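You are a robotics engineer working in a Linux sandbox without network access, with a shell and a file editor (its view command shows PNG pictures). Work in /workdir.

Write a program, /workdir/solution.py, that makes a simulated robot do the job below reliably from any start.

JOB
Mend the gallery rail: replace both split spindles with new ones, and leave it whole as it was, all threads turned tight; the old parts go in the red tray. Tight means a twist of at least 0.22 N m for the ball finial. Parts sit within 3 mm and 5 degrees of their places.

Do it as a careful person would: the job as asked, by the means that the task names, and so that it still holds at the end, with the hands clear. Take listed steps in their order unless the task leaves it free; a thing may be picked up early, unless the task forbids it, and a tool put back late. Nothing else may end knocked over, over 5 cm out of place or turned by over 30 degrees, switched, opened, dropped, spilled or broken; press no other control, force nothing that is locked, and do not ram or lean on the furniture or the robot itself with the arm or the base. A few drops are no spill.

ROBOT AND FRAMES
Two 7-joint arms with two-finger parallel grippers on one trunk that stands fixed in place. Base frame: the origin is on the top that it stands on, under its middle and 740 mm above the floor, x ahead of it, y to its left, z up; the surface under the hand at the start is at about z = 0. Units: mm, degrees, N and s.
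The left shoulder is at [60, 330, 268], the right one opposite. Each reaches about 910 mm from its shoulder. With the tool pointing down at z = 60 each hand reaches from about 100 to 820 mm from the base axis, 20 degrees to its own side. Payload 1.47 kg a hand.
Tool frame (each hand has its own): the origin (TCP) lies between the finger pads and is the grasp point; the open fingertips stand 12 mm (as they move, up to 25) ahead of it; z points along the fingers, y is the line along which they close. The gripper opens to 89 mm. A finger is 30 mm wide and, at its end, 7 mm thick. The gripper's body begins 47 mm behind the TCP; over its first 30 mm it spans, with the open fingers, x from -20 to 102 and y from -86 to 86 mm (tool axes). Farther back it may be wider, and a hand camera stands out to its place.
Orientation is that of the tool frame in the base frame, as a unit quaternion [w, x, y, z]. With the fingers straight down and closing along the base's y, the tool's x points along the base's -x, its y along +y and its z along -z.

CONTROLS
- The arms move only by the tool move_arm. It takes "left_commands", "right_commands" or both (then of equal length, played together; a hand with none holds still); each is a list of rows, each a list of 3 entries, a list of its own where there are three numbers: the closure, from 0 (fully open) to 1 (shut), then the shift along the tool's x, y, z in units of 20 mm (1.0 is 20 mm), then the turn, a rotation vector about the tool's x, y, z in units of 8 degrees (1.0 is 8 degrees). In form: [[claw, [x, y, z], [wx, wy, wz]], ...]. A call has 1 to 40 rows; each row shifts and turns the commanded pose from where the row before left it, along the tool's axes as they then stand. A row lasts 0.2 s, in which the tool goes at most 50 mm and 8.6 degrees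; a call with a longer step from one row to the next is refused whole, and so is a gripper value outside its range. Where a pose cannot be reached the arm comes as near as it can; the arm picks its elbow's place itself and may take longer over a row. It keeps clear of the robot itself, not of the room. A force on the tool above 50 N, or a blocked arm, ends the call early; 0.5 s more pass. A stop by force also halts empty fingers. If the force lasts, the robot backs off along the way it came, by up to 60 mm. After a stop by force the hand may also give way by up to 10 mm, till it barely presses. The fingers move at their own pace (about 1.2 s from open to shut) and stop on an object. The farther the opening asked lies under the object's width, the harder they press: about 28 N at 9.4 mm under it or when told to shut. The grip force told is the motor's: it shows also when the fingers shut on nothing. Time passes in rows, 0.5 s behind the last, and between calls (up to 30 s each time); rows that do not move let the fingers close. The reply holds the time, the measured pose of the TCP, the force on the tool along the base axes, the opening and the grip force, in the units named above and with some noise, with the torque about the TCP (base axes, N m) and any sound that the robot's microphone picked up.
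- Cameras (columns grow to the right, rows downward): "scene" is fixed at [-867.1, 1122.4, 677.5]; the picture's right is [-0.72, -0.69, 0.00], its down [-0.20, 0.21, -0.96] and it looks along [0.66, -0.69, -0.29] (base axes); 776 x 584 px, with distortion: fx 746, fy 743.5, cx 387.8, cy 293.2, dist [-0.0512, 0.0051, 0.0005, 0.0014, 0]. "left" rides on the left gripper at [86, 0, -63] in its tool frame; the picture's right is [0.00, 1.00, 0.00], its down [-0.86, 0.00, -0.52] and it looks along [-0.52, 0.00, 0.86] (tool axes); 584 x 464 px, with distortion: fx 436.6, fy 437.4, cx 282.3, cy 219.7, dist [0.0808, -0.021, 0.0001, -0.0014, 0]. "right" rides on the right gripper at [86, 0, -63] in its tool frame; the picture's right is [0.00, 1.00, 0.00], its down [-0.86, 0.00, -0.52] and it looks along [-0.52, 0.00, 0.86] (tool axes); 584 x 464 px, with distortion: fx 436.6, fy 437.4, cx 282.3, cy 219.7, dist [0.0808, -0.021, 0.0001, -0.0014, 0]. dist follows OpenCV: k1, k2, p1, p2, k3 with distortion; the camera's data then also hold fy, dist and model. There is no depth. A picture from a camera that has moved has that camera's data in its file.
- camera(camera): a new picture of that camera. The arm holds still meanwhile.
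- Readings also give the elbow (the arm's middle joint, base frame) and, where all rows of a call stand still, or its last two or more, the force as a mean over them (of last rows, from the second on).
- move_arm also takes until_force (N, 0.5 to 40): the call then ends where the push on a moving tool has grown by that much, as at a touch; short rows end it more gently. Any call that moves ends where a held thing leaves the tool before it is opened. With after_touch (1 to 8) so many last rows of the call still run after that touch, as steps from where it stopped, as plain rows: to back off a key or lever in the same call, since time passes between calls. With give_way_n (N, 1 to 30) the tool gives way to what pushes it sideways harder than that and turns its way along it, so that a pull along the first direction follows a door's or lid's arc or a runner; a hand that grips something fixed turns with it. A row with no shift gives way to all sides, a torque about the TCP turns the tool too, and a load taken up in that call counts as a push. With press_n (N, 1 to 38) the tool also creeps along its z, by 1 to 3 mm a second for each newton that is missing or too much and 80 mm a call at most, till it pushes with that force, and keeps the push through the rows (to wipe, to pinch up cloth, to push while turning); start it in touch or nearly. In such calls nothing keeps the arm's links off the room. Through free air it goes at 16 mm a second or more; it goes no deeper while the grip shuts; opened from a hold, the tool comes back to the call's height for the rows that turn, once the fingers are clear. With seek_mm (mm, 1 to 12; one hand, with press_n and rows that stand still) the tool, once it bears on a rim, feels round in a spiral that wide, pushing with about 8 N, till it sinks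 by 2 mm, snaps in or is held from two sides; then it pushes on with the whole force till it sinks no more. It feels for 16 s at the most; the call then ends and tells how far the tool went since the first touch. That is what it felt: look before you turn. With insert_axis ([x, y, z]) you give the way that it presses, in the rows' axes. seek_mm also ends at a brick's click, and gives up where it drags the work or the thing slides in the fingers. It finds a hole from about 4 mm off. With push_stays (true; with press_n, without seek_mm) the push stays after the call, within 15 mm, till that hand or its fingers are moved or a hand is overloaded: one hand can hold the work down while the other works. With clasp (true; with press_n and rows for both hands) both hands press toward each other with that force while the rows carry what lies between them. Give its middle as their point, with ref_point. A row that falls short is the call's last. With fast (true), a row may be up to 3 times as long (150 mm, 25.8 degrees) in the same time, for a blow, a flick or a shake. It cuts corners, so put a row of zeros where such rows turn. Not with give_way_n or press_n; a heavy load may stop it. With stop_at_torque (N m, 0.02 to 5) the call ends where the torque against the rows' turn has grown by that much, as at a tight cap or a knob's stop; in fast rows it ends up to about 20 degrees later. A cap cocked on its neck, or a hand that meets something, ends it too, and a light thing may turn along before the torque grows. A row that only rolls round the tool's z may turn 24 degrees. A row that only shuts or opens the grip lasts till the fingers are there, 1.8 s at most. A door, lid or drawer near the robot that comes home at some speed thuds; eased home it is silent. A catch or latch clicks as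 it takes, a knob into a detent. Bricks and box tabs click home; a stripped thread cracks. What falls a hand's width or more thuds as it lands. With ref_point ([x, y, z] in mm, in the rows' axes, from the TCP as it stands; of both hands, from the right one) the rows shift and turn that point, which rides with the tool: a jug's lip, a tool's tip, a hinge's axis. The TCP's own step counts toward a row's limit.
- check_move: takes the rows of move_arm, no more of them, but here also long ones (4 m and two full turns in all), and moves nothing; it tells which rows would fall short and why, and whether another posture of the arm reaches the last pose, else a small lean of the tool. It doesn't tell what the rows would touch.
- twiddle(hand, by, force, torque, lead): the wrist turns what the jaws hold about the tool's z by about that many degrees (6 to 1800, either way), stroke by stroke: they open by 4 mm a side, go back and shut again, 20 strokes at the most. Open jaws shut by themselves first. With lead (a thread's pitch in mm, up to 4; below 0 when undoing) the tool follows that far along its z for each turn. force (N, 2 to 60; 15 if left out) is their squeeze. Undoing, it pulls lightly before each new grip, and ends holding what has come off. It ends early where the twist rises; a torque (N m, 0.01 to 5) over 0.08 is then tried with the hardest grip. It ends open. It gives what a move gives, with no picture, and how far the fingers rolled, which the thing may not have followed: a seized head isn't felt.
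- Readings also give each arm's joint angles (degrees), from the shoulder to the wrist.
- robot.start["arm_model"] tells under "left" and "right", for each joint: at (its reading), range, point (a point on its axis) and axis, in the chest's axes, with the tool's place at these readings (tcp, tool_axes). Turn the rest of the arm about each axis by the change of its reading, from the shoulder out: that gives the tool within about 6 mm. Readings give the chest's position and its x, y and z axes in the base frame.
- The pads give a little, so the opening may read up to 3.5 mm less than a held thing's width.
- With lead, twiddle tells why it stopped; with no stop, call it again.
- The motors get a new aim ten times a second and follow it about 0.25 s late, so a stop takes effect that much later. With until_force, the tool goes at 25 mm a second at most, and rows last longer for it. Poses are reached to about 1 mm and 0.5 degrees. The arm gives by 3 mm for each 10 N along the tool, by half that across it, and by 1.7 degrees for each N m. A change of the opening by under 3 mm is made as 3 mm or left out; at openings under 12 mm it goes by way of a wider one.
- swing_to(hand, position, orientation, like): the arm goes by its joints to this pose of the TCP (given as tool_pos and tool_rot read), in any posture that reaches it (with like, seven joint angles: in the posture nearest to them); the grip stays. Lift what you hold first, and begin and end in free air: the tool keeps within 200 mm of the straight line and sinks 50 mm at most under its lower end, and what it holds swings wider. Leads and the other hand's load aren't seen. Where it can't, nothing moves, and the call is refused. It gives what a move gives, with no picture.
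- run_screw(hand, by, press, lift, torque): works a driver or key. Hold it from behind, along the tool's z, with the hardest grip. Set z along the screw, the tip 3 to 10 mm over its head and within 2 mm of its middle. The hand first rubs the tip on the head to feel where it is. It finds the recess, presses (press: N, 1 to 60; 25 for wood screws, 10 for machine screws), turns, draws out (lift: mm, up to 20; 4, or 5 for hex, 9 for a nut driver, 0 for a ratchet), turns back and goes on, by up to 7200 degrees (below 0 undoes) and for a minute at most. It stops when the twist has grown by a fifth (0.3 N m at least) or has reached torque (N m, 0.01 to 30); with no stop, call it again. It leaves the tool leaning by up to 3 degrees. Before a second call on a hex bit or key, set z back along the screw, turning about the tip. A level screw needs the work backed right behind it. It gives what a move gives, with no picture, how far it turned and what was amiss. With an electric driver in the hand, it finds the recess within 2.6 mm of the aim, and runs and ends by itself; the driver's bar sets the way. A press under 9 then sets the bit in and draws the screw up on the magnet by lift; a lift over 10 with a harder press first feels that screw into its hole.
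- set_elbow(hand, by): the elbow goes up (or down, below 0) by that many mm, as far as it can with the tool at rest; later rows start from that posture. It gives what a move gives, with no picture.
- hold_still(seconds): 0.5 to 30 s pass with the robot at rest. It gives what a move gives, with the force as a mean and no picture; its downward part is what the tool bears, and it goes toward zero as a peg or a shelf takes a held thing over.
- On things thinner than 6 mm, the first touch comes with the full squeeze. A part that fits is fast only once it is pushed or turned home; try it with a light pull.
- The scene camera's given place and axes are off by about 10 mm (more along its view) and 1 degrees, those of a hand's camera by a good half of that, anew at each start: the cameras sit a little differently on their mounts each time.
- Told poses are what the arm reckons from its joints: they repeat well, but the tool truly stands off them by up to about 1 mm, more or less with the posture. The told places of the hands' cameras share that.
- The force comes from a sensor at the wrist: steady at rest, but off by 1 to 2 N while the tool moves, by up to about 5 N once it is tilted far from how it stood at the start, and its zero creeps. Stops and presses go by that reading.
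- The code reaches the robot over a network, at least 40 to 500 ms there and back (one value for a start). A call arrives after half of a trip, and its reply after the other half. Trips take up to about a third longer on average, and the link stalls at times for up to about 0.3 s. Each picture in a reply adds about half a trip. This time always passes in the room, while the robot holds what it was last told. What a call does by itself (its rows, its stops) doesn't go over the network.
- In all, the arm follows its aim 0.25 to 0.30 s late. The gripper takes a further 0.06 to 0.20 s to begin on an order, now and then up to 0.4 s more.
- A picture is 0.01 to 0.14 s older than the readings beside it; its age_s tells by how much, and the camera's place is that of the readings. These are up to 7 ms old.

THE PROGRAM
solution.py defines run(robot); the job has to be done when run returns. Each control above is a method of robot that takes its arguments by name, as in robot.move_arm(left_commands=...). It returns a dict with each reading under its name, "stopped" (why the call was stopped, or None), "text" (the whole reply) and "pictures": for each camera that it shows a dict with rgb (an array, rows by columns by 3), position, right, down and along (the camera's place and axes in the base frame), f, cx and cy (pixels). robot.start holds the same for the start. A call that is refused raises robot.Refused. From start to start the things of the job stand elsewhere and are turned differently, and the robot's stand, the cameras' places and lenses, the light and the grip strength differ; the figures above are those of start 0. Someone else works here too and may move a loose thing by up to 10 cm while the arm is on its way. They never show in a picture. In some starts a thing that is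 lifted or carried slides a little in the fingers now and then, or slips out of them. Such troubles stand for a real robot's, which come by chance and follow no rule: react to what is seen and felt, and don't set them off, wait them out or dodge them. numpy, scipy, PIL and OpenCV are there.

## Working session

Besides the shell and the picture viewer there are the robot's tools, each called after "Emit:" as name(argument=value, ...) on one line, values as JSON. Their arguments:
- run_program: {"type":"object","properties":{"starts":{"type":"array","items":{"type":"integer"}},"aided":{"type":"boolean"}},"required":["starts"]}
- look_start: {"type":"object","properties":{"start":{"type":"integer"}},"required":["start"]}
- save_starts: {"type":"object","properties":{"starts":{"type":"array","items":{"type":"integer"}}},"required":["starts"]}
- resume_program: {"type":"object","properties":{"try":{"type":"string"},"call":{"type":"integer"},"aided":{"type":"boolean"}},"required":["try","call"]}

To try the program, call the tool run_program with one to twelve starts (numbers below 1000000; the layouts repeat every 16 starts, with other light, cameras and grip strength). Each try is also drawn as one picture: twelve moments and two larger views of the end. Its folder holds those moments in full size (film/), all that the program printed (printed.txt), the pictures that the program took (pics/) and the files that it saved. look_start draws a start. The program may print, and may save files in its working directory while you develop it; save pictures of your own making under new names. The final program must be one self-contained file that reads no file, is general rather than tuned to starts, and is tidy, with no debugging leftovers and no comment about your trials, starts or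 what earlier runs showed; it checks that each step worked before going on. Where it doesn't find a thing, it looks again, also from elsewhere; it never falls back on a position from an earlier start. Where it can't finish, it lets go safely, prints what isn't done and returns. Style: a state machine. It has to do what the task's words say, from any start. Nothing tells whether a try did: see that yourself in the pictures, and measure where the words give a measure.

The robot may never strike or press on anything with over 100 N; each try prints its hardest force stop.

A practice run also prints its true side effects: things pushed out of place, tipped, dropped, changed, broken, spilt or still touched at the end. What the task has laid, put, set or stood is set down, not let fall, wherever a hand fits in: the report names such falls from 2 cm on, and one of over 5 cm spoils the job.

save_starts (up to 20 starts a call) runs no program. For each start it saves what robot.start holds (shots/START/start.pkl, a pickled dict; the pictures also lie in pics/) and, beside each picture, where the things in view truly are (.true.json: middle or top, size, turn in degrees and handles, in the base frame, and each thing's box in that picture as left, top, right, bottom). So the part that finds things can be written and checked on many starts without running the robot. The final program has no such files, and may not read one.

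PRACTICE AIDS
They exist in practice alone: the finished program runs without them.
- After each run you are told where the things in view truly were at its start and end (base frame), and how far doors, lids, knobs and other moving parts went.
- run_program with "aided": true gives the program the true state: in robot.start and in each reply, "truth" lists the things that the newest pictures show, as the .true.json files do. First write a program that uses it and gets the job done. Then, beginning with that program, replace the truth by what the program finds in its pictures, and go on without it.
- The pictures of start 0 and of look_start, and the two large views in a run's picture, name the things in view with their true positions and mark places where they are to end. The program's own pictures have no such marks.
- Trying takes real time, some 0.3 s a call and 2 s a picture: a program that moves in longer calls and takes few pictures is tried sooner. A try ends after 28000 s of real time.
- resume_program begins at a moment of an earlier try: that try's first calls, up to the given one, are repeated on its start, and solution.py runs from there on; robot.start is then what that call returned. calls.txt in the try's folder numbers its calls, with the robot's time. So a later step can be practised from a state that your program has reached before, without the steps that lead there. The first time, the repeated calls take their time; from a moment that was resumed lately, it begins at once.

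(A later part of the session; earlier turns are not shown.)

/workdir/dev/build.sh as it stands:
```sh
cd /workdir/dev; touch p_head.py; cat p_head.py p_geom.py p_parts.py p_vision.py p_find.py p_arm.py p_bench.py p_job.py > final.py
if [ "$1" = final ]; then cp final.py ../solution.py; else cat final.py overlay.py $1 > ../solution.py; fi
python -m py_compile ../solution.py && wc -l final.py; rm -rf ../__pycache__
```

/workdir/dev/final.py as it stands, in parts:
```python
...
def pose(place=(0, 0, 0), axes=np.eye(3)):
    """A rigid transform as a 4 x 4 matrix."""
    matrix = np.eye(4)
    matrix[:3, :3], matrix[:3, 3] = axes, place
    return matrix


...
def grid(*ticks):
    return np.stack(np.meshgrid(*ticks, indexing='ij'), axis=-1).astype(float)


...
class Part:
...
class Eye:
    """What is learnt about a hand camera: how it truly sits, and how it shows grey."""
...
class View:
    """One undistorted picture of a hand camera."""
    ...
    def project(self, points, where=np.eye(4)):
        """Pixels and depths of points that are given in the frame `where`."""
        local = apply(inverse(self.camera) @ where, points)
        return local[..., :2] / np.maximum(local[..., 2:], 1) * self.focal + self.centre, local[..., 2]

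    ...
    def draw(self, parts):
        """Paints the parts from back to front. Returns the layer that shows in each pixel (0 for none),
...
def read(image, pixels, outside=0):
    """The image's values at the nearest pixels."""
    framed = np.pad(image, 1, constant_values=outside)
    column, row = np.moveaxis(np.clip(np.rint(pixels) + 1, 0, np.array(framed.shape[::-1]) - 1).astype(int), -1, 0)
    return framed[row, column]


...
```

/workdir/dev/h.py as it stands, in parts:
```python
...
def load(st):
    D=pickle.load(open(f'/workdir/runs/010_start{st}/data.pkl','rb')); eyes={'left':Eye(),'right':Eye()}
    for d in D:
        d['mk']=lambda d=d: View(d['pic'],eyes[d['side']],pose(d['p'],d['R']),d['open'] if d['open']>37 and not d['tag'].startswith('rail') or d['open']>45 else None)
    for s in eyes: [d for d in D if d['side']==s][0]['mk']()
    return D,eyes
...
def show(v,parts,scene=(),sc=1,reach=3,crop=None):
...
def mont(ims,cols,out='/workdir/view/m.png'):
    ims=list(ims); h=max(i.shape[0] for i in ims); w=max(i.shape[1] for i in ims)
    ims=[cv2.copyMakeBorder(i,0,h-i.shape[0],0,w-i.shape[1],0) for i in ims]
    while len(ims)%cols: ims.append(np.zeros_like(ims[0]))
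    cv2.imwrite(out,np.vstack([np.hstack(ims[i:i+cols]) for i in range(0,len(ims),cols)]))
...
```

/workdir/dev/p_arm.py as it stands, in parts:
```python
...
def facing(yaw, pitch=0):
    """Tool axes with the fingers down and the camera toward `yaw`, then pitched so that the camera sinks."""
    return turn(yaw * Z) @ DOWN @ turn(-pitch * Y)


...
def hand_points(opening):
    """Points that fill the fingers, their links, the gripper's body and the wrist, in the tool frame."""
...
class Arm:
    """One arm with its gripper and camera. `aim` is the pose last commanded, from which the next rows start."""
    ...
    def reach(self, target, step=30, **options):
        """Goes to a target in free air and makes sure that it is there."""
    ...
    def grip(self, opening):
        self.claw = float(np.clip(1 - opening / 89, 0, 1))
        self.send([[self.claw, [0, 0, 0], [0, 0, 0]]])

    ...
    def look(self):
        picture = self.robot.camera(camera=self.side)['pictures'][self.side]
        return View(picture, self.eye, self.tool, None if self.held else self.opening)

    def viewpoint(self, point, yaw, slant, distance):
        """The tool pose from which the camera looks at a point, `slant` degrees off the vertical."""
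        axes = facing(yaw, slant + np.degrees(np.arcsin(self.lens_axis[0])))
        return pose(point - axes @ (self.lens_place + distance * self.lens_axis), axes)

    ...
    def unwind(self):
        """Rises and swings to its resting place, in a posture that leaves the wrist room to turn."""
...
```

```bash
cd /workdir; for s in 2 19; do echo == $s; grep -n "STATE START_FINIAL" runs/013_start$s/log.txt | head -1; awk '/STATE START_FINIAL/{f=1} f{print; n++} n>42{exit}' runs/013_start$s/log.txt | grep -v "look\|gauge" | cut -c1-200; done
```

```text
== 2
445:[666] STATE START_FINIAL ('finial', 'new') State.START_FINIAL
[666] STATE START_FINIAL ('finial', 'new') State.START_FINIAL
[668]    move l [401.3 275.5 187.5] yaw 0 pitch -0 F [-0.4  0.8  0.4] o 33.3 q4,7 145.0 18.0  
[668]    TRUE ball f[403, 275, 187] y-92 t0
[671]    move l [205.   73.8 188.4] yaw 61 pitch -0 F [-0.1  0.7  0.3] o 33.3 q4,7 153.0 109.0  
[671]    TRUE ball f[205, 74, 188] y-32 t0
[672]    move l [204.9  74.  188.3] yaw 60 pitch -0 F [-0.5  0.7 -0.1] o 33.3 q4,7 153.0 109.0  
[672]  hold [ 1.8 -0.3 24.4] angle -2.4 finial/new mid=[206.3  76.4 189. ] lean=2.3 ERR=[1.3 2.4 2. ] t0
[673]    move l [204.   73.1 172.1] yaw 60 pitch -0 F [-0.4  0.6 -0.4] o 33.3 q4,7 155.0 109.0 {'until_force': 8} 
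[673]    TRUE ball f[204, 74, 171] y-32 t0
[675]    move l [204.2  73.  168.9] yaw 60 pitch -0 F [-0.3  0.5  0.6] o 33.3 q4,7 155.0 109.0 {'until_force': 3} stopped in row 5 (left hand): the force on the tool changed by as much as was asked; t
[675]    TRUE ball f[204, 74, 168] y-32 t0 split [263, -267, 15] y91 t92
[678]    move l [204.7  72.6 168.9] yaw -75 pitch -0 F [-2.2  0.5  4.3] o 33.3 q4,7 156.0 -13.0 {'press_n': 5} 
[678]    TRUE ball f[205, 71, 168] y-167 t0
[680]    move l [204.4  73.2 172.7] yaw -74 pitch -0 F [-0.4  0.6 -0.3] o 33.3 q4,7 156.0 -13.0 {'until_force': 8} 
[680]    TRUE ball f[204, 72, 172] y-167 t0
[681]    move l [204.5  73.5 187.5] yaw -74 pitch -0 F [-0.7  0.3 -0.3] o 33.3 q4,7 154.0 -13.0  
[681]    TRUE ball f[204, 72, 187] y-167 t0
[685]    move l [203.1  72.7 185.4] yaw 60 pitch -3 F [-0.4  0.8 -0.3] o 33.3 q4,7 153.0 109.0  
[685]    TRUE ball f[203, 73, 185] y-33 t3
[685]  hold [ 1.8 -0.3 24.4] angle -2.4 finial/new mid=[204.5  75.1 186.3] lean=0.4 ERR=[1.5 2.1 1.3] t3
[687]    move l [204.5  73.3 172.3] yaw 61 pitch -0 F [-0.2  0.4 -0.2] o 33.3 q4,7 155.0 107.0 {'until_force': 8} 
[688]    move l [203.7  72.7 168.9] yaw 61 pitch -0 F [-0.1  0.3  0.3] o 33.3 q4,7 155.0 107.0 {'until_force': 3} stopped in row 5 (left hand): the force on the tool changed by as much as was asked; t
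[700]    move l [206.7  73.7 165.4] yaw 61 pitch -0 F [-1.4  1.   0.7] o 32.8 q4,7 155.0 106.0 {'press_n': 6, 'seek_mm': 4} stopped in row 10 (left hand): it sank and bears again, or is held from two 
[700]    TRUE ball f[207, 74, 165] y-32 t0
[703]    move l [206.5  75.7 165. ] yaw -74 pitch 0 F [-1.5  5.6  4.3] o 32.8 q4,7 156.0 -16.0 {'press_n': 5} 
[703]    TRUE turned[206, 239, 67] y-90 t0
[705]    move l [206.3  73.9 167.2] yaw -74 pitch 1 F [-0.2  1.1 -7.4] o 32.8 q4,7 155.0 -15.0 {'until_force': 8} 
[705]    TRUE turned[205, 239, 71] y-90 t1 turned[206, 19, 69] y-90 t1 turned[206, 129, 70] y-90 t1 turned[206, 184, 71] y-90 t1 turned[206, -36, 68] y-90 t1 turned[206, -91, 67] y-90 t1 handra[206, 7
[707]    move l [206.9  73.8 185.6] yaw -74 pitch 0 F [-0.4 -0.2 -7.1] o 32.8 q4,7 154.0 -16.0  
[707]    TRUE turned[206, 238, 88] y-90 t1 turned[206, 18, 87] y-90 t1 turned[206, 128, 88] y-90 t0 turned[206, 183, 88] y-90 t0 turned[206, -37, 87] y-90 t1 turned[206, -92, 86] y-90 t0 handra[206, 7
[711]    move l [203.1  73.  185. ] yaw 60 pitch -2 F [-0.1  0.7 -7. ] o 32.8 q4,7 153.0 106.0  
[711]    TRUE turned[41, 75, 81] y1 t3 turned[261, 78, 89] y1 t3 turned[151, 76, 85] y1 t3 turned[96, 76, 83] y1 t3 turned[316, 78, 91] y1 t3 turned[371, 79, 93] y0 t3 handra[205, 75, 142] y1 t3 galle
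[711]  hold [ 1.8 -0.3 24.4] angle -2.4 finial/new mid=[204.5  75.4 185.8] lean=0.2 ERR=[1.5 1.4 1.8] t3
[712]    move l [203.6  72.9 182.6] yaw 61 pitch -1 F [-0.5  0.1 -6.5] o 32.8 q4,7 153.0 105.0 {'until_force': 8} stopped in row 3 (left hand): the force on the tool changed by as much as was asked; t
[712]    TRUE turned[261, 76, 85] y0 t2 turned[151, 76, 83] y0 t2 turned[316, 75, 87] y0 t2 turned[371, 75, 88] y-1 t2 handra[205, 74, 140] y0 t2 ball f[204, 73, 182] y-33 t2 split [263, -267, 15] y91
[712] TROUBLE Trouble('the left hand has met something')
[712] STATE BACK_OFF ('finial', 'new') State.START_FINIAL
== 19
415:[593] STATE START_FINIAL ('finial', 'new') State.START_FINIAL
[593] STATE START_FINIAL ('finial', 'new') State.START_FINIAL
[595]    move l [400.7 275.8 187.8] yaw 0 pitch -0 F [ 0.  -0.2 -0.6] o 33.2 q4,7 145.0 18.0  
[595]    TRUE ball f[401, 275, 187] y-92 t0
[598]    move l [204.8  75.6 188.6] yaw 60 pitch 0 F [ 0.   0.  -0.4] o 33.2 q4,7 154.0 109.0  
[598]    TRUE ball f[205, 76, 187] y-32 t0
[598]    move l [204.8  75.6 188.5] yaw 60 pitch 0 F [-0.1 -0.2 -0.6] o 33.2 q4,7 154.0 109.0  
[598]  hold [-0.4  0.  26.8] angle -0.1 finial/new mid=[204.6  75.3 186.8] lean=0.2 ERR=[-0.4 -0.7 -0.2] t0
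[600]    move l [204.3  76.4 174.8] yaw 60 pitch 0 F [ 0.  -0.3 -0.5] o 33.2 q4,7 155.0 108.0 {'until_force': 8} 
[600]    TRUE ball f[204, 77, 173] y-32 t0
[602]    move l [204.4  75.4 166. ] yaw 60 pitch 0 F [ 0.9 -2.2 -2.4] o 33.2 q4,7 156.0 108.0 {'until_force': 3} stopped in row 11 (left hand): the force on the tool changed by as much as was asked; t
[602]    TRUE ball f[204, 76, 165] y-32 t0
[605]    move l [204.7  76.  165.3] yaw -75 pitch -0 F [-1.7  1.4  4.3] o 33.2 q4,7 157.0 -13.0 {'press_n': 5} 
[607]    move l [204.1  76.6 166.4] yaw -75 pitch -0 F [ 0.1 -0.5 -8. ] o 33.2 q4,7 157.0 -13.0 {'until_force': 8} 
[607]    TRUE turned[204, -89, 69] y-90 t0
[608]    move l [204.3  76.4 184.7] yaw -75 pitch 0 F [-0.1 -0.5 -7.6] o 33.2 q4,7 154.0 -13.0  
[608]    TRUE turned[205, 240, 85] y-90 t0 turned[205, 20, 86] y-90 t0 turned[205, 130, 86] y-90 t0 turned[204, 185, 86] y-90 t0 turned[205, -35, 87] y-90 t0 turned[204, -90, 87] y-90 t0 handra[204, 7
[612]    move l [204.3  76.3 186.9] yaw 60 pitch -0 F [ 0.1 -0.3 -7.6] o 33.2 q4,7 153.0 106.0  
[612]    TRUE turned[40, 77, 88] y-3 t1 turned[260, 79, 88] y2 t1 turned[150, 77, 88] y1 t1 turned[94, 77, 88] y0 t1 turned[315, 79, 89] y-2 t1 turned[370, 79, 89] y11 t1 handra[204, 78, 143] y1 t1 sp
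[613]    move l [204.7  76.  189.7] yaw 60 pitch -0 F [-0.1 -0.2 -7.5] o 33.2 q4,7 153.0 106.0  
[613]    TRUE turned[40, 77, 90] y-3 t1 turned[260, 78, 91] y2 t1 turned[150, 77, 91] y1 t1 turned[95, 77, 91] y0 t1 turned[315, 78, 91] y-2 t1 turned[370, 78, 92] y10 t1 handra[205, 77, 146] y0 t1 ga
[613]  hold [-0.4  0.  26.8] angle -0.1 finial/new mid=[204.5  75.7 188. ] lean=0.2 ERR=[-0.5 -0.3  0. ] t1
[615]    move l [204.7  76.  182. ] yaw 60 pitch 0 F [ 0.1 -0.3 -5.9] o 33.2 q4,7 154.0 106.0 {'until_force': 8} stopped in row 3 (left hand): the force on the tool changed by as much as was asked; th
[615]    TRUE turned[40, 78, 83] y-3 t1 turned[260, 78, 83] y1 t1 turned[150, 78, 83] y0 t1 turned[95, 78, 83] y0 t1 turned[315, 78, 83] y-2 t1 turned[370, 78, 83] y10 t1 handra[205, 78, 138] y0 t1 ba
[615] TROUBLE Trouble('the left hand has met something')
[615] STATE BACK_OFF ('finial', 'new') State.START_FINIAL
[617]    move l [204.4  75.8 226.7] yaw 60 pitch 0 F [-0.1 -0.4 -7.8] o 33.2 q4,7 148.0 106.0 {'until_force': 15} 
[617]    TRUE turned[40, 78, 128] y-3 t1 turned[260, 78, 128] y1 t1 turned[149, 78, 128] y0 t1 turned[94, 78, 128] y0 t1 turned[315, 78, 128] y-2 t1 turned[370, 78, 128] y10 t1 handra[204, 78, 183] y0
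[617] STATE PARK ('finial', 'new') State.START_FINIAL
[620]    move l [398.8 276.9 188.7] yaw 0 pitch -0 F [-0.3 -0.5 -7.6] o 33.2 q4,7 146.0 16.0  
[620]    TRUE turned[334, 428, 90] y-69 t1 turned[423, 227, 90] y-65 t1 turned[379, 328, 90] y-66 t1 turned[356, 378, 90] y-66 t1 turned[445, 177, 90] y-68 t1 turned[468, 126, 90] y-56 t1 handra[401, 
[622]    move l [412.  278.8 169.2] yaw 0 pitch -2 F [-1.   0.2 -4.4] o 32.5 q4,7 147.0 16.0  stopped in row 4 (left hand): the force on the tool passed its limit at 50 N (the readings
[622]    TRUE turned[340, 432, 86] y-80 t6 turned[423, 228, 75] y-67 t6 turned[382, 330, 80] y-68 t6 turned[361, 381, 83] y-67 t6 turned[444, 178, 73] y-79 t6 turned[465, 127, 70] y-50 t6 handra[407, 
[622] TROUBLE Trouble('the left arm was stopped: stopped in row 4 (left hand): the force on the tool passed its limit at 50 N (the readings are from after the stop); the commanded pose is now the meas
[622] STATE BACK_OFF ('finial', 'new') State.START_FINIAL
[624]    move l [411.3 278.4 213.3] yaw 0 pitch -2 F [-0.2 -0.6 -7.8] o 32.5 q4,7 142.0 16.0 {'until_force': 15} 
[624]    TRUE turned[341, 432, 129] y-80 t5 turned[423, 228, 120] y-68 t5 turned[382, 330, 124] y-69 t5 turned[361, 380, 127] y-67 t5 turned[444, 177, 117] y-79 t5 turned[465, 126, 115] y-50 t5 handra
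[624] STATE PARK ('finial', 'new') State.START_FINIAL
[626]    move l [415.7 278.  168.7] yaw 1 pitch -1 F [-1.2 -0.1 -4.4] o 31.9 q4,7 145.0 14.0  stopped in row 5 (left hand): the force on the tool passed its limit at 55 N (the readings
[626]    TRUE turned[343, 430, 84] y-83 t8 turned[424, 226, 75] y-68 t8 turned[383, 328, 80] y-69 t8 turned[363, 379, 82] y-68 t8 turned[444, 175, 73] y-71 t8 turned[464, 124, 71] y-66 t8 handra[411, 
```

```bash
cd /workdir; for s in 2 13; do echo == $s; grep -B14 -A3 "TROUBLE Dropped('the split" runs/013_start$s/log.txt | grep -v "look\|gauge" | cut -c1-200; done; echo; grep -B9 -A3 "TROUBLE Dropped('the spindle is not" runs/013_start18/log.txt | cut -c1-200; cat dev/e5.py | head -70
```

```text
== 2
[403]  tray [ 274.6 -245.5    0.     0.     0.   -90. ]
[406]    move r [ 308.1 -267.3  106.2] yaw -180 pitch -21 F [-0.8  1.5  0.3] o 17.9 q4,7 144.0 -108.0  
[406]    TRUE split [283, -268, 128] y100 t130
[409]    move r [ 307.9 -267.4   48.7] yaw -180 pitch -21 F [-0.7  1.8  0.2] o 17.9 q4,7 146.0 -111.0 {'until_force': 8} 
[409]    TRUE split [282, -268, 71] y100 t130
[412]    move r [ 307.8 -266.8   33. ] yaw -180 pitch -21 F [-0.9  1.5  0.6] o 17.9 q4,7 146.0 -112.0 {'until_force': 3} stopped in row 11 (right hand): the force on the tool changed by as much as was
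[412]    TRUE split [282, -267, 55] y100 t130
[413]    move r [ 307.8 -266.8   33. ] yaw -180 pitch -21 F [-0.7  1.3  0. ] o 37.5 q4,7 146.0 -112.0   heard: thud
[413]    TRUE split [263, -266, 15] y91 t92
[414]    move r [ 307.9 -267.3   83.4] yaw -180 pitch -21 F [-0.7  1.2  0.3] o 37.5 q4,7 145.0 -110.0  
[415]    move r [ 307.9 -267.3   85.5] yaw -180 pitch -21 F [-1.   1.4  0.2] o 37.5 q4,7 145.0 -110.0  
[417]    move r [ 268.6 -266.3  201.7] yaw -180 pitch -16 F [-0.3  1.3 -0.3] o 37.5 q4,7 145.0 -103.0  
[417]  measure False spindle/split mid=[ 268.3 -265.9   14.9] lean=90.0 ERR=[ 5.3  0.1 -0.1] t92 cover 0.90
[417] TROUBLE Dropped('the split spindle is not where it was laid')
[417] STATE SEARCH ('spindle', 'split') State.DISCARD
[419]    move r [ 268.5 -266.4  201.7] yaw -180 pitch -16 F [-0.6  1.3 -0.1] o 88.8 q4,7 146.0 -103.0  
[427]    move r [ 300.9 -430.   400.7] yaw -0 pitch 0 F [-0.5  0.5 -0.1] o 88.8 q4,7 120.0 13.0  
== 13
[412]    move r [ 310.6 -267.1  103.4] yaw -179 pitch -25 F [ 0.3  0.4 -0.3] o 18.5 q4,7 142.0 -116.0  
[412]    TRUE split [276, -268, 93] y91 t78
[415]    move r [ 311.  -266.6   45.8] yaw -179 pitch -25 F [0.2 0.5 0.3] o 18.5 q4,7 144.0 -117.0 {'until_force': 8} 
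[415]    TRUE split [277, -267, 36] y91 t78
[417]    move r [ 310.8 -266.9   33.6] yaw -179 pitch -25 F [0.1 0.4 0.2] o 18.5 q4,7 144.0 -117.0 {'until_force': 3} stopped in row 9 (right hand): the force on the tool changed by as much as was ask
[417]    TRUE split [277, -268, 23] y91 t78
[418]    move r [ 310.8 -267.    33.5] yaw -179 pitch -25 F [ 0.2  0.3 -0.2] o 38.0 q4,7 144.0 -117.0  
[418]    TRUE split [284, -261, 15] y89 t92
[420]    move r [ 310.6 -266.7   83.4] yaw -179 pitch -25 F [0.2 0.  0.3] o 38.0 q4,7 143.0 -117.0  
[420]    TRUE split [284, -276, 15] y89 t92
[421]    move r [ 310.6 -266.6   85.7] yaw -179 pitch -25 F [0.4 0.3 0.2] o 38.0 q4,7 143.0 -117.0  
[423]    move r [ 269.2 -267.7  200.9] yaw -179 pitch -16 F [0.2 0.2 0.1] o 38.0 q4,7 147.0 -112.0  
[423]  measure False spindle/split mid=[ 280.5 -275.    15. ] lean=89.7 ERR=[-3.5  1.   0. ] t92 cover 0.88
[423] TROUBLE Dropped('the split spindle is not where it was laid')
[423] STATE SEARCH ('spindle', 'split') State.DISCARD
[425]    move r [ 269.4 -267.6  200.5] yaw -179 pitch -16 F [ 0.4  0.1 -0.1] o 88.8 q4,7 147.0 -112.0  
[434]    move r [ 300.9 -430.9  400.1] yaw 0 pitch -0 F [ 0.4  0.3 -0.1] o 88.8 q4,7 121.0 8.0  

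[1152]  rail 0.94 [204.7  73.5   0.    0.    0.    0.1] mount [ 2.  -1.   9.2  0.4 -0.3  0.2]
[1152] STATE GRASP ('spindle', 'new') State.SEAT_SPINDLE
[1154]    move l [336.2  -1.9 253.3] yaw -15 pitch 17 F [ 0.8  1.1 -0.1] o 38.4 q4,7 107.0 29.0  
[1157]    move l [199.  -84.  189.7] yaw -29 pitch -16 F [ 0.7  1.2 -0.3] o 38.4 q4,7 139.0 49.0  
[1157]    look 108
[1159]    move l [ 234.  -104.3  157.2] yaw -30 pitch 32 F [0.7 0.9 0. ] o 38.4 q4,7 95.0 34.0  
[1160]    move l [ 234.8 -103.1  113.2] yaw -30 pitch 32 F [ 0.7  0.9 -0.1] o 38.4 q4,7 98.0 34.0  
[1160]    look 109
[1160]  measure False spindle/new mid=[200.7 -84.6  30.1] lean=12.2 ERR=[ -3.3   6.4 -36.9] t0 cover 0.91
[1160] TROUBLE Dropped('the spindle is not where it was')
[1160] STATE SEARCH ('spindle', 'new') State.SEAT_SPINDLE
[1162]    move l [ 234.6 -103.1  113.5] yaw -30 pitch 32 F [0.9 1.  0.1] o 88.7 q4,7 98.0 34.0  
[1166]    move l [ 234.4 -103.7  152. ] yaw -30 pitch 32 F [ 0.8  1.1 -0.4] o 88.7 q4,7 96.0 34.0  
def run(robot):
    L=Arm(robot,'left'); Rr=Arm(robot,'right'); L.claw=1.
    L.go([330,200,300],down(-90))
    Rr.go([330,-200,250],down(180))
    Rr.go([330,-200,250],down(90))
    Rr.go([330,-200,200],down(0))
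    Rr.go([330,-90,150],down(0,40))
    Rr.go([290,-90,100],down(0,52)); Rr.look()
    Rr.go([300,75,110],down(0,52)); Rr.look()
    for i in range(4):
        Rr.send([[0,[0,0,0],[0,0,0]]]); Rr.show('zero')
    for i in range(6):
        Rr.go([300,75,150],down(0,30))
```

```bash
cd /workdir; awk '/STATE LIFT \(.spindle., .split/{f=1} f{print; n++} n>26{exit}' runs/013_start2/log.txt | cut -c1-170; echo; grep "STATE\|TROUBLE\|measure\|found" runs/013_start18/log.txt | sed -n '20,75p' | cut -c1-170
```

```text
[387] STATE LIFT ('spindle', 'split') State.DISCARD
[389]    move r [207.7  20.3 128.3] yaw -0 pitch 55 F [-1.5  3.   0.2] o 18.5 q4,7 119.0 48.0 {'until_force': 15} 
[389]    TRUE split [204, 20, 93] y-90 t0
[391]    move r [262.   20.1 136.7] yaw 0 pitch 55 F [-1.8  3.3 -0.3] o 18.5 q4,7 108.0 48.0  
[391]    TRUE split [259, 20, 102] y-90 t0
[391] STATE DISCARD ('spindle', 'split') State.DISCARD
[398]    move r [ 302.3 -274.9  143.5] yaw 180 pitch -23 F [-0.7  1.8 -0.1] o 18.5 q4,7 142.0 -114.0  
[398]    TRUE split [269, -275, 133] y90 t78
[398]    look 36
[398]  gauge 0.75 [72.3  0.9 54.5] angle 55.1
[398]  hold [73.4  0.8 54.7] angle 56.8 spindle/split mid=[ 269.2 -274.1  131.7] lean=79.6 ERR=[ 0.2 -0.1 -1.3] t78
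[401]    move r [ 217.  -182.8  351.2] yaw 180 pitch -16 F [-0.9  1.2  0.3] o 18.5 q4,7 128.0 -95.0  
[401]    TRUE split [185, -183, 337] y90 t71
[401]    look 37
[403]    move r [ 216.8 -323.   350.2] yaw 180 pitch -16 F [-0.8  1.6  1.2] o 18.8 q4,7 129.0 -102.0  
[403]    TRUE split [184, -322, 339] y88 t76
[403]    look 38
[403]  tray [ 274.6 -245.5    0.     0.     0.   -90. ]
[406]    move r [ 308.1 -267.3  106.2] yaw -180 pitch -21 F [-0.8  1.5  0.3] o 17.9 q4,7 144.0 -108.0  
[406]    TRUE split [283, -268, 128] y100 t130
[409]    move r [ 307.9 -267.4   48.7] yaw -180 pitch -21 F [-0.7  1.8  0.2] o 17.9 q4,7 146.0 -111.0 {'until_force': 8} 
[409]    TRUE split [282, -268, 71] y100 t130
[412]    move r [ 307.8 -266.8   33. ] yaw -180 pitch -21 F [-0.9  1.5  0.6] o 17.9 q4,7 146.0 -112.0 {'until_force': 3} stopped in row 11 (right hand): the force on the 
[412]    TRUE split [282, -267, 55] y100 t130
[413]    move r [ 307.8 -266.8   33. ] yaw -180 pitch -21 F [-0.7  1.3  0. ] o 37.5 q4,7 146.0 -112.0   heard: thud
[413]    TRUE split [263, -266, 15] y91 t92
[414]    move r [ 307.9 -267.3   83.4] yaw -180 pitch -21 F [-0.7  1.2  0.3] o 37.5 q4,7 145.0 -110.0  

[362] STATE CHOOSE ('spindle', 'split') State.DISCARD
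[371] STATE GRASP ('spindle', 'split') State.DISCARD
[379]  measure True spindle/split mid=[203.9  20.4  66.1] lean=0.0 ERR=[-1.1  1.4 -0.9] t0 cover 0.85
[385] STATE LIFT ('spindle', 'split') State.DISCARD
[389] STATE DISCARD ('spindle', 'split') State.DISCARD
[409]  measure True spindle/split mid=[ 280.  -268.8   14.7] lean=90.9 ERR=[-1.   0.2 -0.3] t92 cover 0.87
[409] STATE CHOOSE ('spindle', 'split') State.DISCARD
[417] STATE GRASP ('spindle', 'split') State.DISCARD
[426]  measure True spindle/split mid=[203.5 185.2  66.1] lean=0.0 ERR=[-1.5  1.2 -0.9] t0 cover 0.92
[432] STATE LIFT ('spindle', 'split') State.DISCARD
[435] STATE DISCARD ('spindle', 'split') State.DISCARD
[463]  measure True spindle/split mid=[ 271.2 -228.    14.5] lean=91.4 ERR=[ 0.2  1.  -0.5] t92 cover 0.99
[463] STATE CHOOSE ('spindle', 'split') State.DISCARD
[478] STATE CHOOSE ('spindle', 'new') State.SEAT_SPINDLE
[483] STATE GRASP ('spindle', 'new') State.SEAT_SPINDLE
[491]  measure True spindle/new mid=[242.2 346.4  64.6] lean=0.0 ERR=[ 0.2 -0.6 -0.4] t0 cover 0.97
[497] STATE LIFT ('spindle', 'new') State.SEAT_SPINDLE
[501] STATE SEAT_SPINDLE ('spindle', 'new') State.SEAT_SPINDLE
[514] STATE CHOOSE ('spindle', 'new') State.SEAT_SPINDLE
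[519] STATE GRASP ('spindle', 'new') State.SEAT_SPINDLE
[528]  measure True spindle/new mid=[242.2 402.4  64.5] lean=0.0 ERR=[ 0.2 -0.6 -0.5] t0 cover 0.98
[534] STATE LIFT ('spindle', 'new') State.SEAT_SPINDLE
[538] STATE SEAT_SPINDLE ('spindle', 'new') State.SEAT_SPINDLE
[554] STATE CHOOSE ('spindle', 'new') State.SEAT_SPINDLE
[560] STATE GRASP ('handrail', 'dark') State.SEAT_HANDRAIL
[568]  measure True handrail/dark mid=[344.3  44.   10.3] lean=0.0 ERR=[ 0.3 -0.   0.3] t0 cover 1.00
[574] STATE LIFT ('handrail', 'dark') State.SEAT_HANDRAIL
[577] STATE SEAT_HANDRAIL ('handrail', 'dark') State.SEAT_HANDRAIL
[592] STATE CHOOSE ('handrail', 'dark') State.SEAT_HANDRAIL
[598]  measure True handrail/dark mid=[204.5  73.6 121.8] lean=0.0 ERR=[-0.5 -0.4 -0.2] t0 cover 0.99
[598] STATE GRASP ('finial', 'new') State.START_FINIAL
[607]  measure True finial/new mid=[401.1 273.5  24.8] lean=0.0 ERR=[ 0.1 -0.5 -0.2] t0 cover 0.98
[613] STATE LIFT ('finial', 'new') State.START_FINIAL
[615] STATE START_FINIAL ('finial', 'new') State.START_FINIAL
[631] STATE TIGHTEN ('finial', 'new') State.START_FINIAL
[797] STATE CHOOSE ('finial', 'new') State.START_FINIAL
[797]  measure True handrail/dark mid=[204.7  75.2 121.9] lean=0.0 ERR=[-0.3  0.2 -0.1] t0 cover 0.99
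[797]  measure True finial/new mid=[204.7  75.2 156.7] lean=0.0 ERR=[-0.3  0.2 -0.3] t0 cover 0.94
[797]  measure False spindle/new mid=[205.1 -89.8  66.6] lean=0.0 ERR=[ 0.1  0.2 -0.4] t0 cover 0.00
[797] STATE SEARCH ('finial', 'new') State.START_FINIAL
[844]  found [186.2 -98.5  15. ] []
[855]  found [174.5 -55.9  15. ] ['spindle/new mid=[201.2 -84.5  29.6] lean=11.9 ERR=[ -3.8   5.5 -37.4] t0']
[855] STATE CHOOSE ('finial', 'new') State.START_FINIAL
[861]  measure True handrail/dark mid=[205.5  76.1 121.7] lean=0.0 ERR=[ 0.5  1.1 -0.3] t0 cover 1.00
[861]  measure True finial/new mid=[205.5  76.1 156.9] lean=0.0 ERR=[ 0.5  1.1 -0.1] t0 cover 1.00
[867] STATE CHOOSE ('finial', 'new') State.PARK
[872]  measure True handrail/dark mid=[204.7  74.6 122. ] lean=0.0 ERR=[-0.3 -0.4 -0. ] t0 cover 1.00
[872]  measure True finial/new mid=[204.7  74.6 157.3] lean=0.0 ERR=[-0.3 -0.4  0.3] t0 cover 0.96
[872] STATE GRASP ('finial', 'new') State.PARK
[880]  measure True finial/new mid=[205.2  74.7 156.8] lean=0.0 ERR=[ 0.2 -0.3 -0.2] t0 cover 0.99
[886] STATE UNSCREW ('finial', 'new') State.PARK
[1085] STATE LIFT ('finial', 'new') State.PARK
[1095] STATE PARK ('finial', 'new') State.PARK
[1110]  measure True finial/new mid=[398.1 274.3  24.3] lean=0.0 ERR=[ 0.1 -0.7 -0.7] t0 cover 0.99
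[1110] STATE CHOOSE ('finial', 'new') State.PARK
[1116]  measure True handrail/dark mid=[204.3  73.5 122. ] lean=0.0 ERR=[ 0.3 -0.5  0. ] t0 cover 0.99
```

```bash
cd /workdir; awk '/STATE LIFT \(.handrail/{f=1} f{print; n++} n>75{exit}' runs/013_start3/log.txt | grep -v " look" | cut -c1-170 | grep -v "yaw -\?0 pitch -\?\(0\|16\) "
```

```text
[343] STATE LIFT ('handrail', 'dark') State.PARK
[346]    move l [205.4  75.5 179.9] yaw -90 pitch -0 F [-0.5 -0.3 -1.3] o 38.8 q4,7 155.0 -39.0 {'until_force': 15} 
[346]    TRUE handra[205, 75, 164] y-90 t0
[346] STATE PARK ('handrail', 'dark') State.PARK
[347]    move l [205.1  75.9 187. ] yaw -90 pitch -0 F [-0.5  0.3 -1.6] o 38.8 q4,7 154.0 -39.0  
[347]    TRUE handra[205, 76, 171] y-90 t0
[349]    move l [345.4  46.  186.6] yaw -90 pitch -0 F [-0.1 -0.1  0.3] o 17.7 q4,7 134.0 -47.0  stopped in row 5 (left hand): the held thing left the tool; the commanded
[349]    TRUE handra[303, 55, 10] y-89 t0
[349] TROUBLE Dropped('the handrail slipped out of the left hand')
[349] STATE SEARCH ('handrail', 'dark') State.PARK
[351]    move l [345.5  46.  186.4] yaw -90 pitch -0 F [-0.2  0.2  0.5] o 88.4 q4,7 135.0 -47.0  
[383]    move r [339.1 115.7 229.9] yaw 60 pitch -3 F [0.3 0.  0.2] o 88.7 q4,7 107.0 8.0  
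[386]    move r [414.4  56.5 212.1] yaw -0 pitch 9 F [0.3 0.1 0.3] o 88.7 q4,7 98.0 53.0  
[389]    move r [338.   -1.9 229.7] yaw -60 pitch -3 F [0.3 0.4 0.2] o 88.7 q4,7 124.0 107.0  
[389]  found [304.2  57.1  15. ] ['handrail/dark mid=[302.4  54.    9.4] lean=1.2 ERR=[-0.6 -1.  -0.6] t0']
[389] STATE CHOOSE ('handrail', 'dark') State.PARK
[398]    move r [336.6 151.3 255. ] yaw 15 pitch 17 F [0.5 0.1 0.4] o 88.7 q4,7 74.0 54.0  
[400]    move r [336.7   0.6 254.3] yaw -15 pitch 17 F [0.6 0.  0.2] o 88.7 q4,7 114.0 52.0  
[400]  rail 0.94 [204.2  75.1   0.    0.    0.    0.1] mount [-0.6  4.5  4.8 -0.3 -0.1 -0.2]
[406] STATE CHOOSE ('handrail', 'dark') State.PARK
[409]    move l [336.2 151.1 252.6] yaw 15 pitch 17 F [-0.6  0.2  0.6] o 88.4 q4,7 130.0 33.0  
[411]    move l [336.1   0.3 253.1] yaw -15 pitch 17 F [-0.7 -0.2  0.3] o 88.4 q4,7 107.0 30.0  
[411]  rail 0.95 [204.5  76.4   0.    0.    0.    0. ] mount [ 1.8 -3.  11.9  0.2  0.2 -0. ]
[411] STATE GRASP ('handrail', 'dark') State.PARK
[414]    move l [336.2   0.6 253. ] yaw -15 pitch 17 F [-0.8 -0.5  0.4] o 58.5 q4,7 108.0 30.0  
[414] TROUBLE Trouble('the left hand cannot get at the handrail')
[414] STATE BACK_OFF ('handrail', 'dark') State.PARK
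[415]    move l [336.2   0.6 253. ] yaw -15 pitch 17 F [-0.8 -0.4  0.5] o 58.5 q4,7 108.0 30.0  
[416]    move l [336.2   0.8 312.5] yaw -15 pitch 17 F [-0.4 -0.4  0.4] o 58.5 q4,7 99.0 31.0  
[418]    move l [335.6   0.8 400.5] yaw -15 pitch 17 F [-0.6 -0.2  0.6] o 58.5 q4,7 81.0 34.0  
[420] STATE CHOOSE ('handrail', 'dark') State.PARK
[424]    move l [338.  153.6 253. ] yaw 15 pitch 16 F [-0.3  0.   0.7] o 58.5 q4,7 130.0 34.0  
[425]    move l [336.3 152.  253.1] yaw 15 pitch 16 F [-0.8  0.   0.6] o 58.5 q4,7 130.0 35.0  
[427]    move l [337.    1.4 253.5] yaw -15 pitch 17 F [-0.8  0.1  0.3] o 58.5 q4,7 107.0 29.0  
[427]  rail 0.95 [204.2  76.5   0.    0.    0.    0. ] mount [ 1.8 -3.  11.9  0.2  0.2 -0. ]
[427] STATE GRASP ('handrail', 'dark') State.PARK
[430]    move l [336.5   1.3 253.4] yaw -15 pitch 17 F [-0.7 -0.5  0.3] o 58.5 q4,7 108.0 29.0  
[430] TROUBLE Trouble('the left hand cannot get at the handrail')
[430] STATE BACK_OFF ('handrail', 'dark') State.PARK
[431]    move l [336.3   1.2 253.4] yaw -15 pitch 17 F [-0.7  0.1  0.5] o 58.5 q4,7 108.0 29.0  
[433]    move l [336.6   1.5 314.1] yaw -15 pitch 17 F [-0.6 -0.1  0.6] o 58.5 q4,7 99.0 30.0  
[434]    move l [336.8   1.1 400.5] yaw -15 pitch 17 F [-0.6 -0.1  0.2] o 58.5 q4,7 81.0 33.0  
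[436] STATE CHOOSE ('handrail', 'dark') State.PARK
[439]    move l [335.5 151.8 253.1] yaw 15 pitch 17 F [ 0.  -0.3  0.7] o 58.5 q4,7 130.0 34.0  
[442]    move l [335.9   1.1 252.8] yaw -15 pitch 17 F [-0.8 -0.2  0.5] o 58.5 q4,7 108.0 30.0  
[442]  rail 0.96 [204.7  76.4   0.    0.    0.    0. ] mount [ 1.8 -3.  11.9  0.2  0.2 -0. ]
[442] STATE GRASP ('handrail', 'dark') State.PARK
```

```bash
cd /workdir; grep -B8 "measure False spindle/new mid=\[205.1" runs/013_start18/log.txt | grep look; ls runs/013_start3/film; cat > dev/h2.py <<'EOF'
import pickle,time,glob,sys,os
for f in ['p_geom','p_parts','p_vision','p_find','p_arm','p_bench']: exec(open(f'/workdir/dev/{f}.py').read())
exec(open('/workdir/dev/h.py').read().split("def truth")[1].join(['def truth','']))
np.set_printoptions(precision=2,suppress=True,linewidth=170)
class Run:
    def __init__(s,name): s.D=pickle.load(open(f'/workdir/runs/{name}/data.pkl','rb')); s.eyes={'left':Eye(),'right':Eye()}
    def view(s,i):
        d=s.D[i]; e=s.eyes[d['side']]; e.mount=d['mount']; e.grey=d['grey']; return View(d['pic'],e,pose(d['p'],d['R']),d['open'])
    def parts(s,i): return [Part(*p) for p in s.D[i]['parts']]
EOF
python - <<'EOF'
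exec(open('/workdir/dev/h2.py').read())
R=Run('013_start18'); import re
L=open('runs/013_start18/log.txt').read().split('measure False spindle/new mid=[205.1')[0]; idx=[int(x) for x in re.findall(r'look (\d+)',L)[-2:]]
ims=[]
for i in idx:
    v=R.view(i); P=R.parts(i); ims.append(show(v,[p for p in P if p.shape in('spindle','finial','handrail')],P))
    for p in P:
        if p.tint=='new':
            la,dr=v.draw(P); f=ndimage.binary_erosion(la==dr[p][0],iterations=2); print(i,p.place,f.sum(),np.median(v.shade[f]) if f.any() else 0,np.median(v.tint[f],axis=0) if f.any() else 0)
import glob
a=cv2.imread(sorted(glob.glob('runs/013_start3/film/*'))[6]); print(a.shape)
mont(ims+[a],2)
EOF
```

```text
[797]    look 79
00_0s.png
01_20s.png
02_38s.png
03_58s.png
04_81s.png
05_98s.png
06_171s.png
07_313s.png
08_368s.png
09_434s.png
10_511s.png
11_593s.png
78 [204.52  73.63 132.  ] 14759 -0.36537218 [0.41 0.32]
78 [204.44 -91.37  10.  ] 0 0 0
78 [204.47 -36.37  10.  ] 2419 -0.19732428 [0.43 0.35]
78 [204.54 128.63  10.  ] 1965 -0.6880863 [0.44 0.36]
78 [204.59 238.63  10.  ] 161 -0.4530244 [0.39 0.38]
78 [204.57 183.63  10.  ] 2515 -0.37060308 [0.42 0.34]
78 [204.49  18.63  10.  ] 1971 -0.43261337 [0.43 0.35]
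79 [204.52  73.63 132.  ] 14746 -0.36333585 [0.41 0.31]
79 [204.44 -91.37  10.  ] 0 0 0
79 [204.47 -36.37  10.  ] 2424 -0.19417167 [0.43 0.35]
79 [204.54 128.63  10.  ] 1967 -0.6839402 [0.43 0.36]
79 [204.59 238.63  10.  ] 158 -0.45774722 [0.4  0.38]
79 [204.57 183.63  10.  ] 2516 -0.3669958 [0.41 0.34]
79 [204.49  18.63  10.  ] 1978 -0.43034673 [0.43 0.34]
(400, 640, 3)
```

View /workdir/view/m.png

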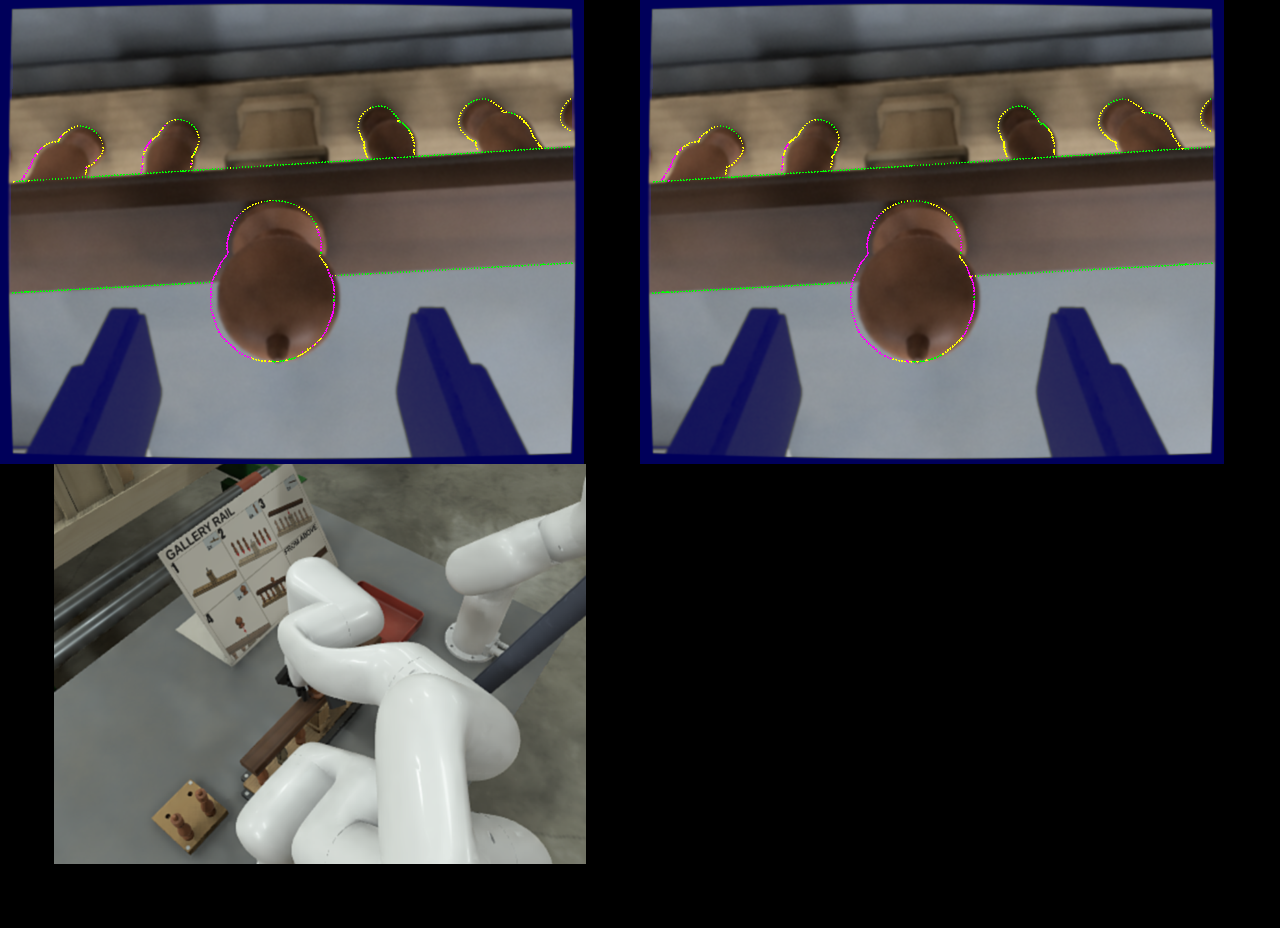

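```bash
cd /workdir; grep -B22 "measure False spindle/new mid=\[205.1" runs/013_start18/log.txt | grep -v TRUE | cut -c1-220 | head -12
cat > dev/x1.py <<'EOF'
def run(robot):
    L,R=Arm(robot,'left'),Arm(robot,'right'); out=[]
    for a in (L,R): a.unwind()
    R.reach(pose([330,-200,420],facing(90,0)))
    R.reach(R.viewpoint(np.array([300,150,400.]),-90+360,0,300) if 0 else pose([320,-130,390],facing(-90+0,0)) if 0 else R.aim)
    R.reach(pose([330,-200,420],facing(0,0))); R.reach(pose([330,-200,420],facing(-90,0)))
    R.reach(R.viewpoint(np.array([320,150,400.]),-90,88,330))
    for yaw in (-90,0):
        L.reach(pose([320,150,350],facing(yaw)))
        for o in (89,58,38):
            L.grip(o); v=R.look(); out.append((v.rgb,v.project(hand_points(L.opening),L.tool)[0],v.project(grid(np.arange(-100,101,20),[0],np.arange(-160,41,20)).reshape(-1,3)[:,[1,0,2] if yaw==-90 else [0,1,2]],L.tool)[0]))
    _pk.dump(out,open('hand.pkl','wb'))
EOF
sh dev/build.sh x1.py
```

```text
[797] STATE CHOOSE ('finial', 'new') State.START_FINIAL
[797]    check left hand would fall short: row 1, 2, 3, 4, 5 (row 1: the arm would meet the robot's body; short by 16.0 mm and 0.0 degrees; another posture of the arm reaches the last pose)
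[797]    check left hand would fall short: row 1, 2, 3, 4, 5 (row 1: the arm would meet the robot's body; short by 36.0 mm and 0.0 degrees; another posture of the arm reaches the last pose)
[797]    check left hand would fall short: row 1, 2, 3, 4, 5 (row 1: the arm would meet the robot's body; short by 58.0 mm and 0.0 degrees; another posture of the arm reaches the last pose)
[797]    check left hand would fall short: row 1, 2, 3, 4, 5 (row 1: the arm would meet the robot's body; short by 75.0 mm and 0.0 degrees; another posture of the arm reaches the last pose)
[797]    check left hand would fall short: row 1, 2, 3, 4, 5 (row 1: the arm would meet the robot's body; short by 98.0 mm and 0.0 degrees; another posture of the arm reaches the last pose)
[797]    check left hand would fall short: row 1, 2, 3, 4, 5 (row 1: the arm would meet the robot's body; short by 119.0 mm and 0.0 degrees; another posture of the arm reaches the last pose)
[797]    check left hand would fall short: row 1, 2, 3, 4, 5 (row 1: the arm would meet the robot's body; short by 137.0 mm and 0.0 degrees; another posture of the arm reaches the last pose)
[797]    check left hand would fall short: row 1, 2, 3, 4, 5 (row 1: the arm would meet the robot's body; short by 156.0 mm and 0.0 degrees; another posture of the arm reaches the last pose)
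[797]    look 78
[797]    check left hand would fall short: row 1, 2, 3, 4 (row 1: the arm would meet the robot's body; short by 16.0 mm and 0.0 degrees; another posture of the arm reaches the last pose)
[797]    check left hand would fall short: row 1, 2, 3, 4 (row 1: the arm would meet the robot's body; short by 36.0 mm and 0.0 degrees; another posture of the arm reaches the last pose)
1227 final.py
```

Emit:
run_program(starts=[2], aided=true)

```text
start 2: the program crashed; ended at 27 s after 14 calls; force stops 0; side effects: none; picture: runs/014_start2/film.png
truly, at the start (base frame, mm): turned spindle middle [205.0, 240.0, 67.0], turned -90.0 degrees; turned spindle middle [242.0, 403.0, 65.0], turned -90.0 degrees; turned spindle middle [205.0, 130.0, 67.0], turned -90.0 degrees; turned spindle middle [242.0, 347.0, 65.0], turned -90.0 degrees; turned spindle middle [205.0, -35.0, 67.0], turned -90.0 degrees; turned spindle middle [205.0, -90.0, 67.0], turned -90.0 degrees; handrail middle [205.0, 75.0, 122.0], turned -90.0 degrees; ball finial middle [205.0, 75.0, 157.0], turned -90.0 degrees; split spindle middle [205.0, 185.0, 67.0], turned -90.0 degrees; split spindle middle [205.0, 20.0, 67.0], turned -90.0 degrees; scrap tray top [275.0, -245.0, 4.0], turned -90.0 degrees; gallery rail base middle [205.0, 75.0, 72.0], turned -90.0 degrees; red tray middle [275.0, -245.0, 20.0], turned -90.0 degrees
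truly, at the end (base frame, mm): turned spindle middle [205.0, 240.0, 67.0], turned -90.0 degrees; turned spindle middle [242.0, 403.0, 65.0], turned -90.0 degrees; turned spindle middle [205.0, 130.0, 67.0], turned -90.0 degrees; turned spindle middle [242.0, 347.0, 65.0], turned -90.0 degrees; turned spindle middle [205.0, -35.0, 67.0], turned -90.0 degrees; turned spindle middle [205.0, -90.0, 67.0], turned -90.0 degrees; handrail middle [205.0, 75.0, 122.0], turned -90.0 degrees; ball finial middle [205.0, 75.0, 157.0], turned -90.0 degrees; split spindle middle [205.0, 185.0, 67.0], turned -90.0 degrees; split spindle middle [205.0, 20.0, 67.0], turned -90.0 degrees; scrap tray top [275.0, -245.0, 4.0], turned -90.0 degrees; gallery rail base middle [205.0, 75.0, 72.0], turned -90.0 degrees
Traceback (most recent call last):
  File "solution.py", line 1305, in run
    L.grip(o); v=R.look(); out.append((v.rgb,v.project(hand_points(L.opening),L.tool)[0],v.project(grid(np.arange(-100,101,20),[0],np.arange(-160,41,20)).reshape(-1,3)[:,[1,0,2] if yaw==-90 else [0,1,2]],L.tool)[0]))
                 ~~~~~~^^
  File "solution.py", line 1270, in g
    r = f(s, *a, **k); after(s, r, *a); return r
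                       ~~~~~^^^^^^^^^^
  File "solution.py", line 1272, in _looked
    def _looked(arm, view): _DATA[-1].update(p=arm.tool[:3, 3], R=arm.tool[:3, :3], open=None if arm.held else arm.opening, mount=arm.eye.mount, grey=arm.eye.grey, parts=[(p.shape, p.tint, p.pose.copy()) for p in _T['job'].bench.scene] if _T['job'].bench else []); _log('   look', len(_DATA) - 1)
                            ~~~~~^^^^
IndexError: list index out of range
```

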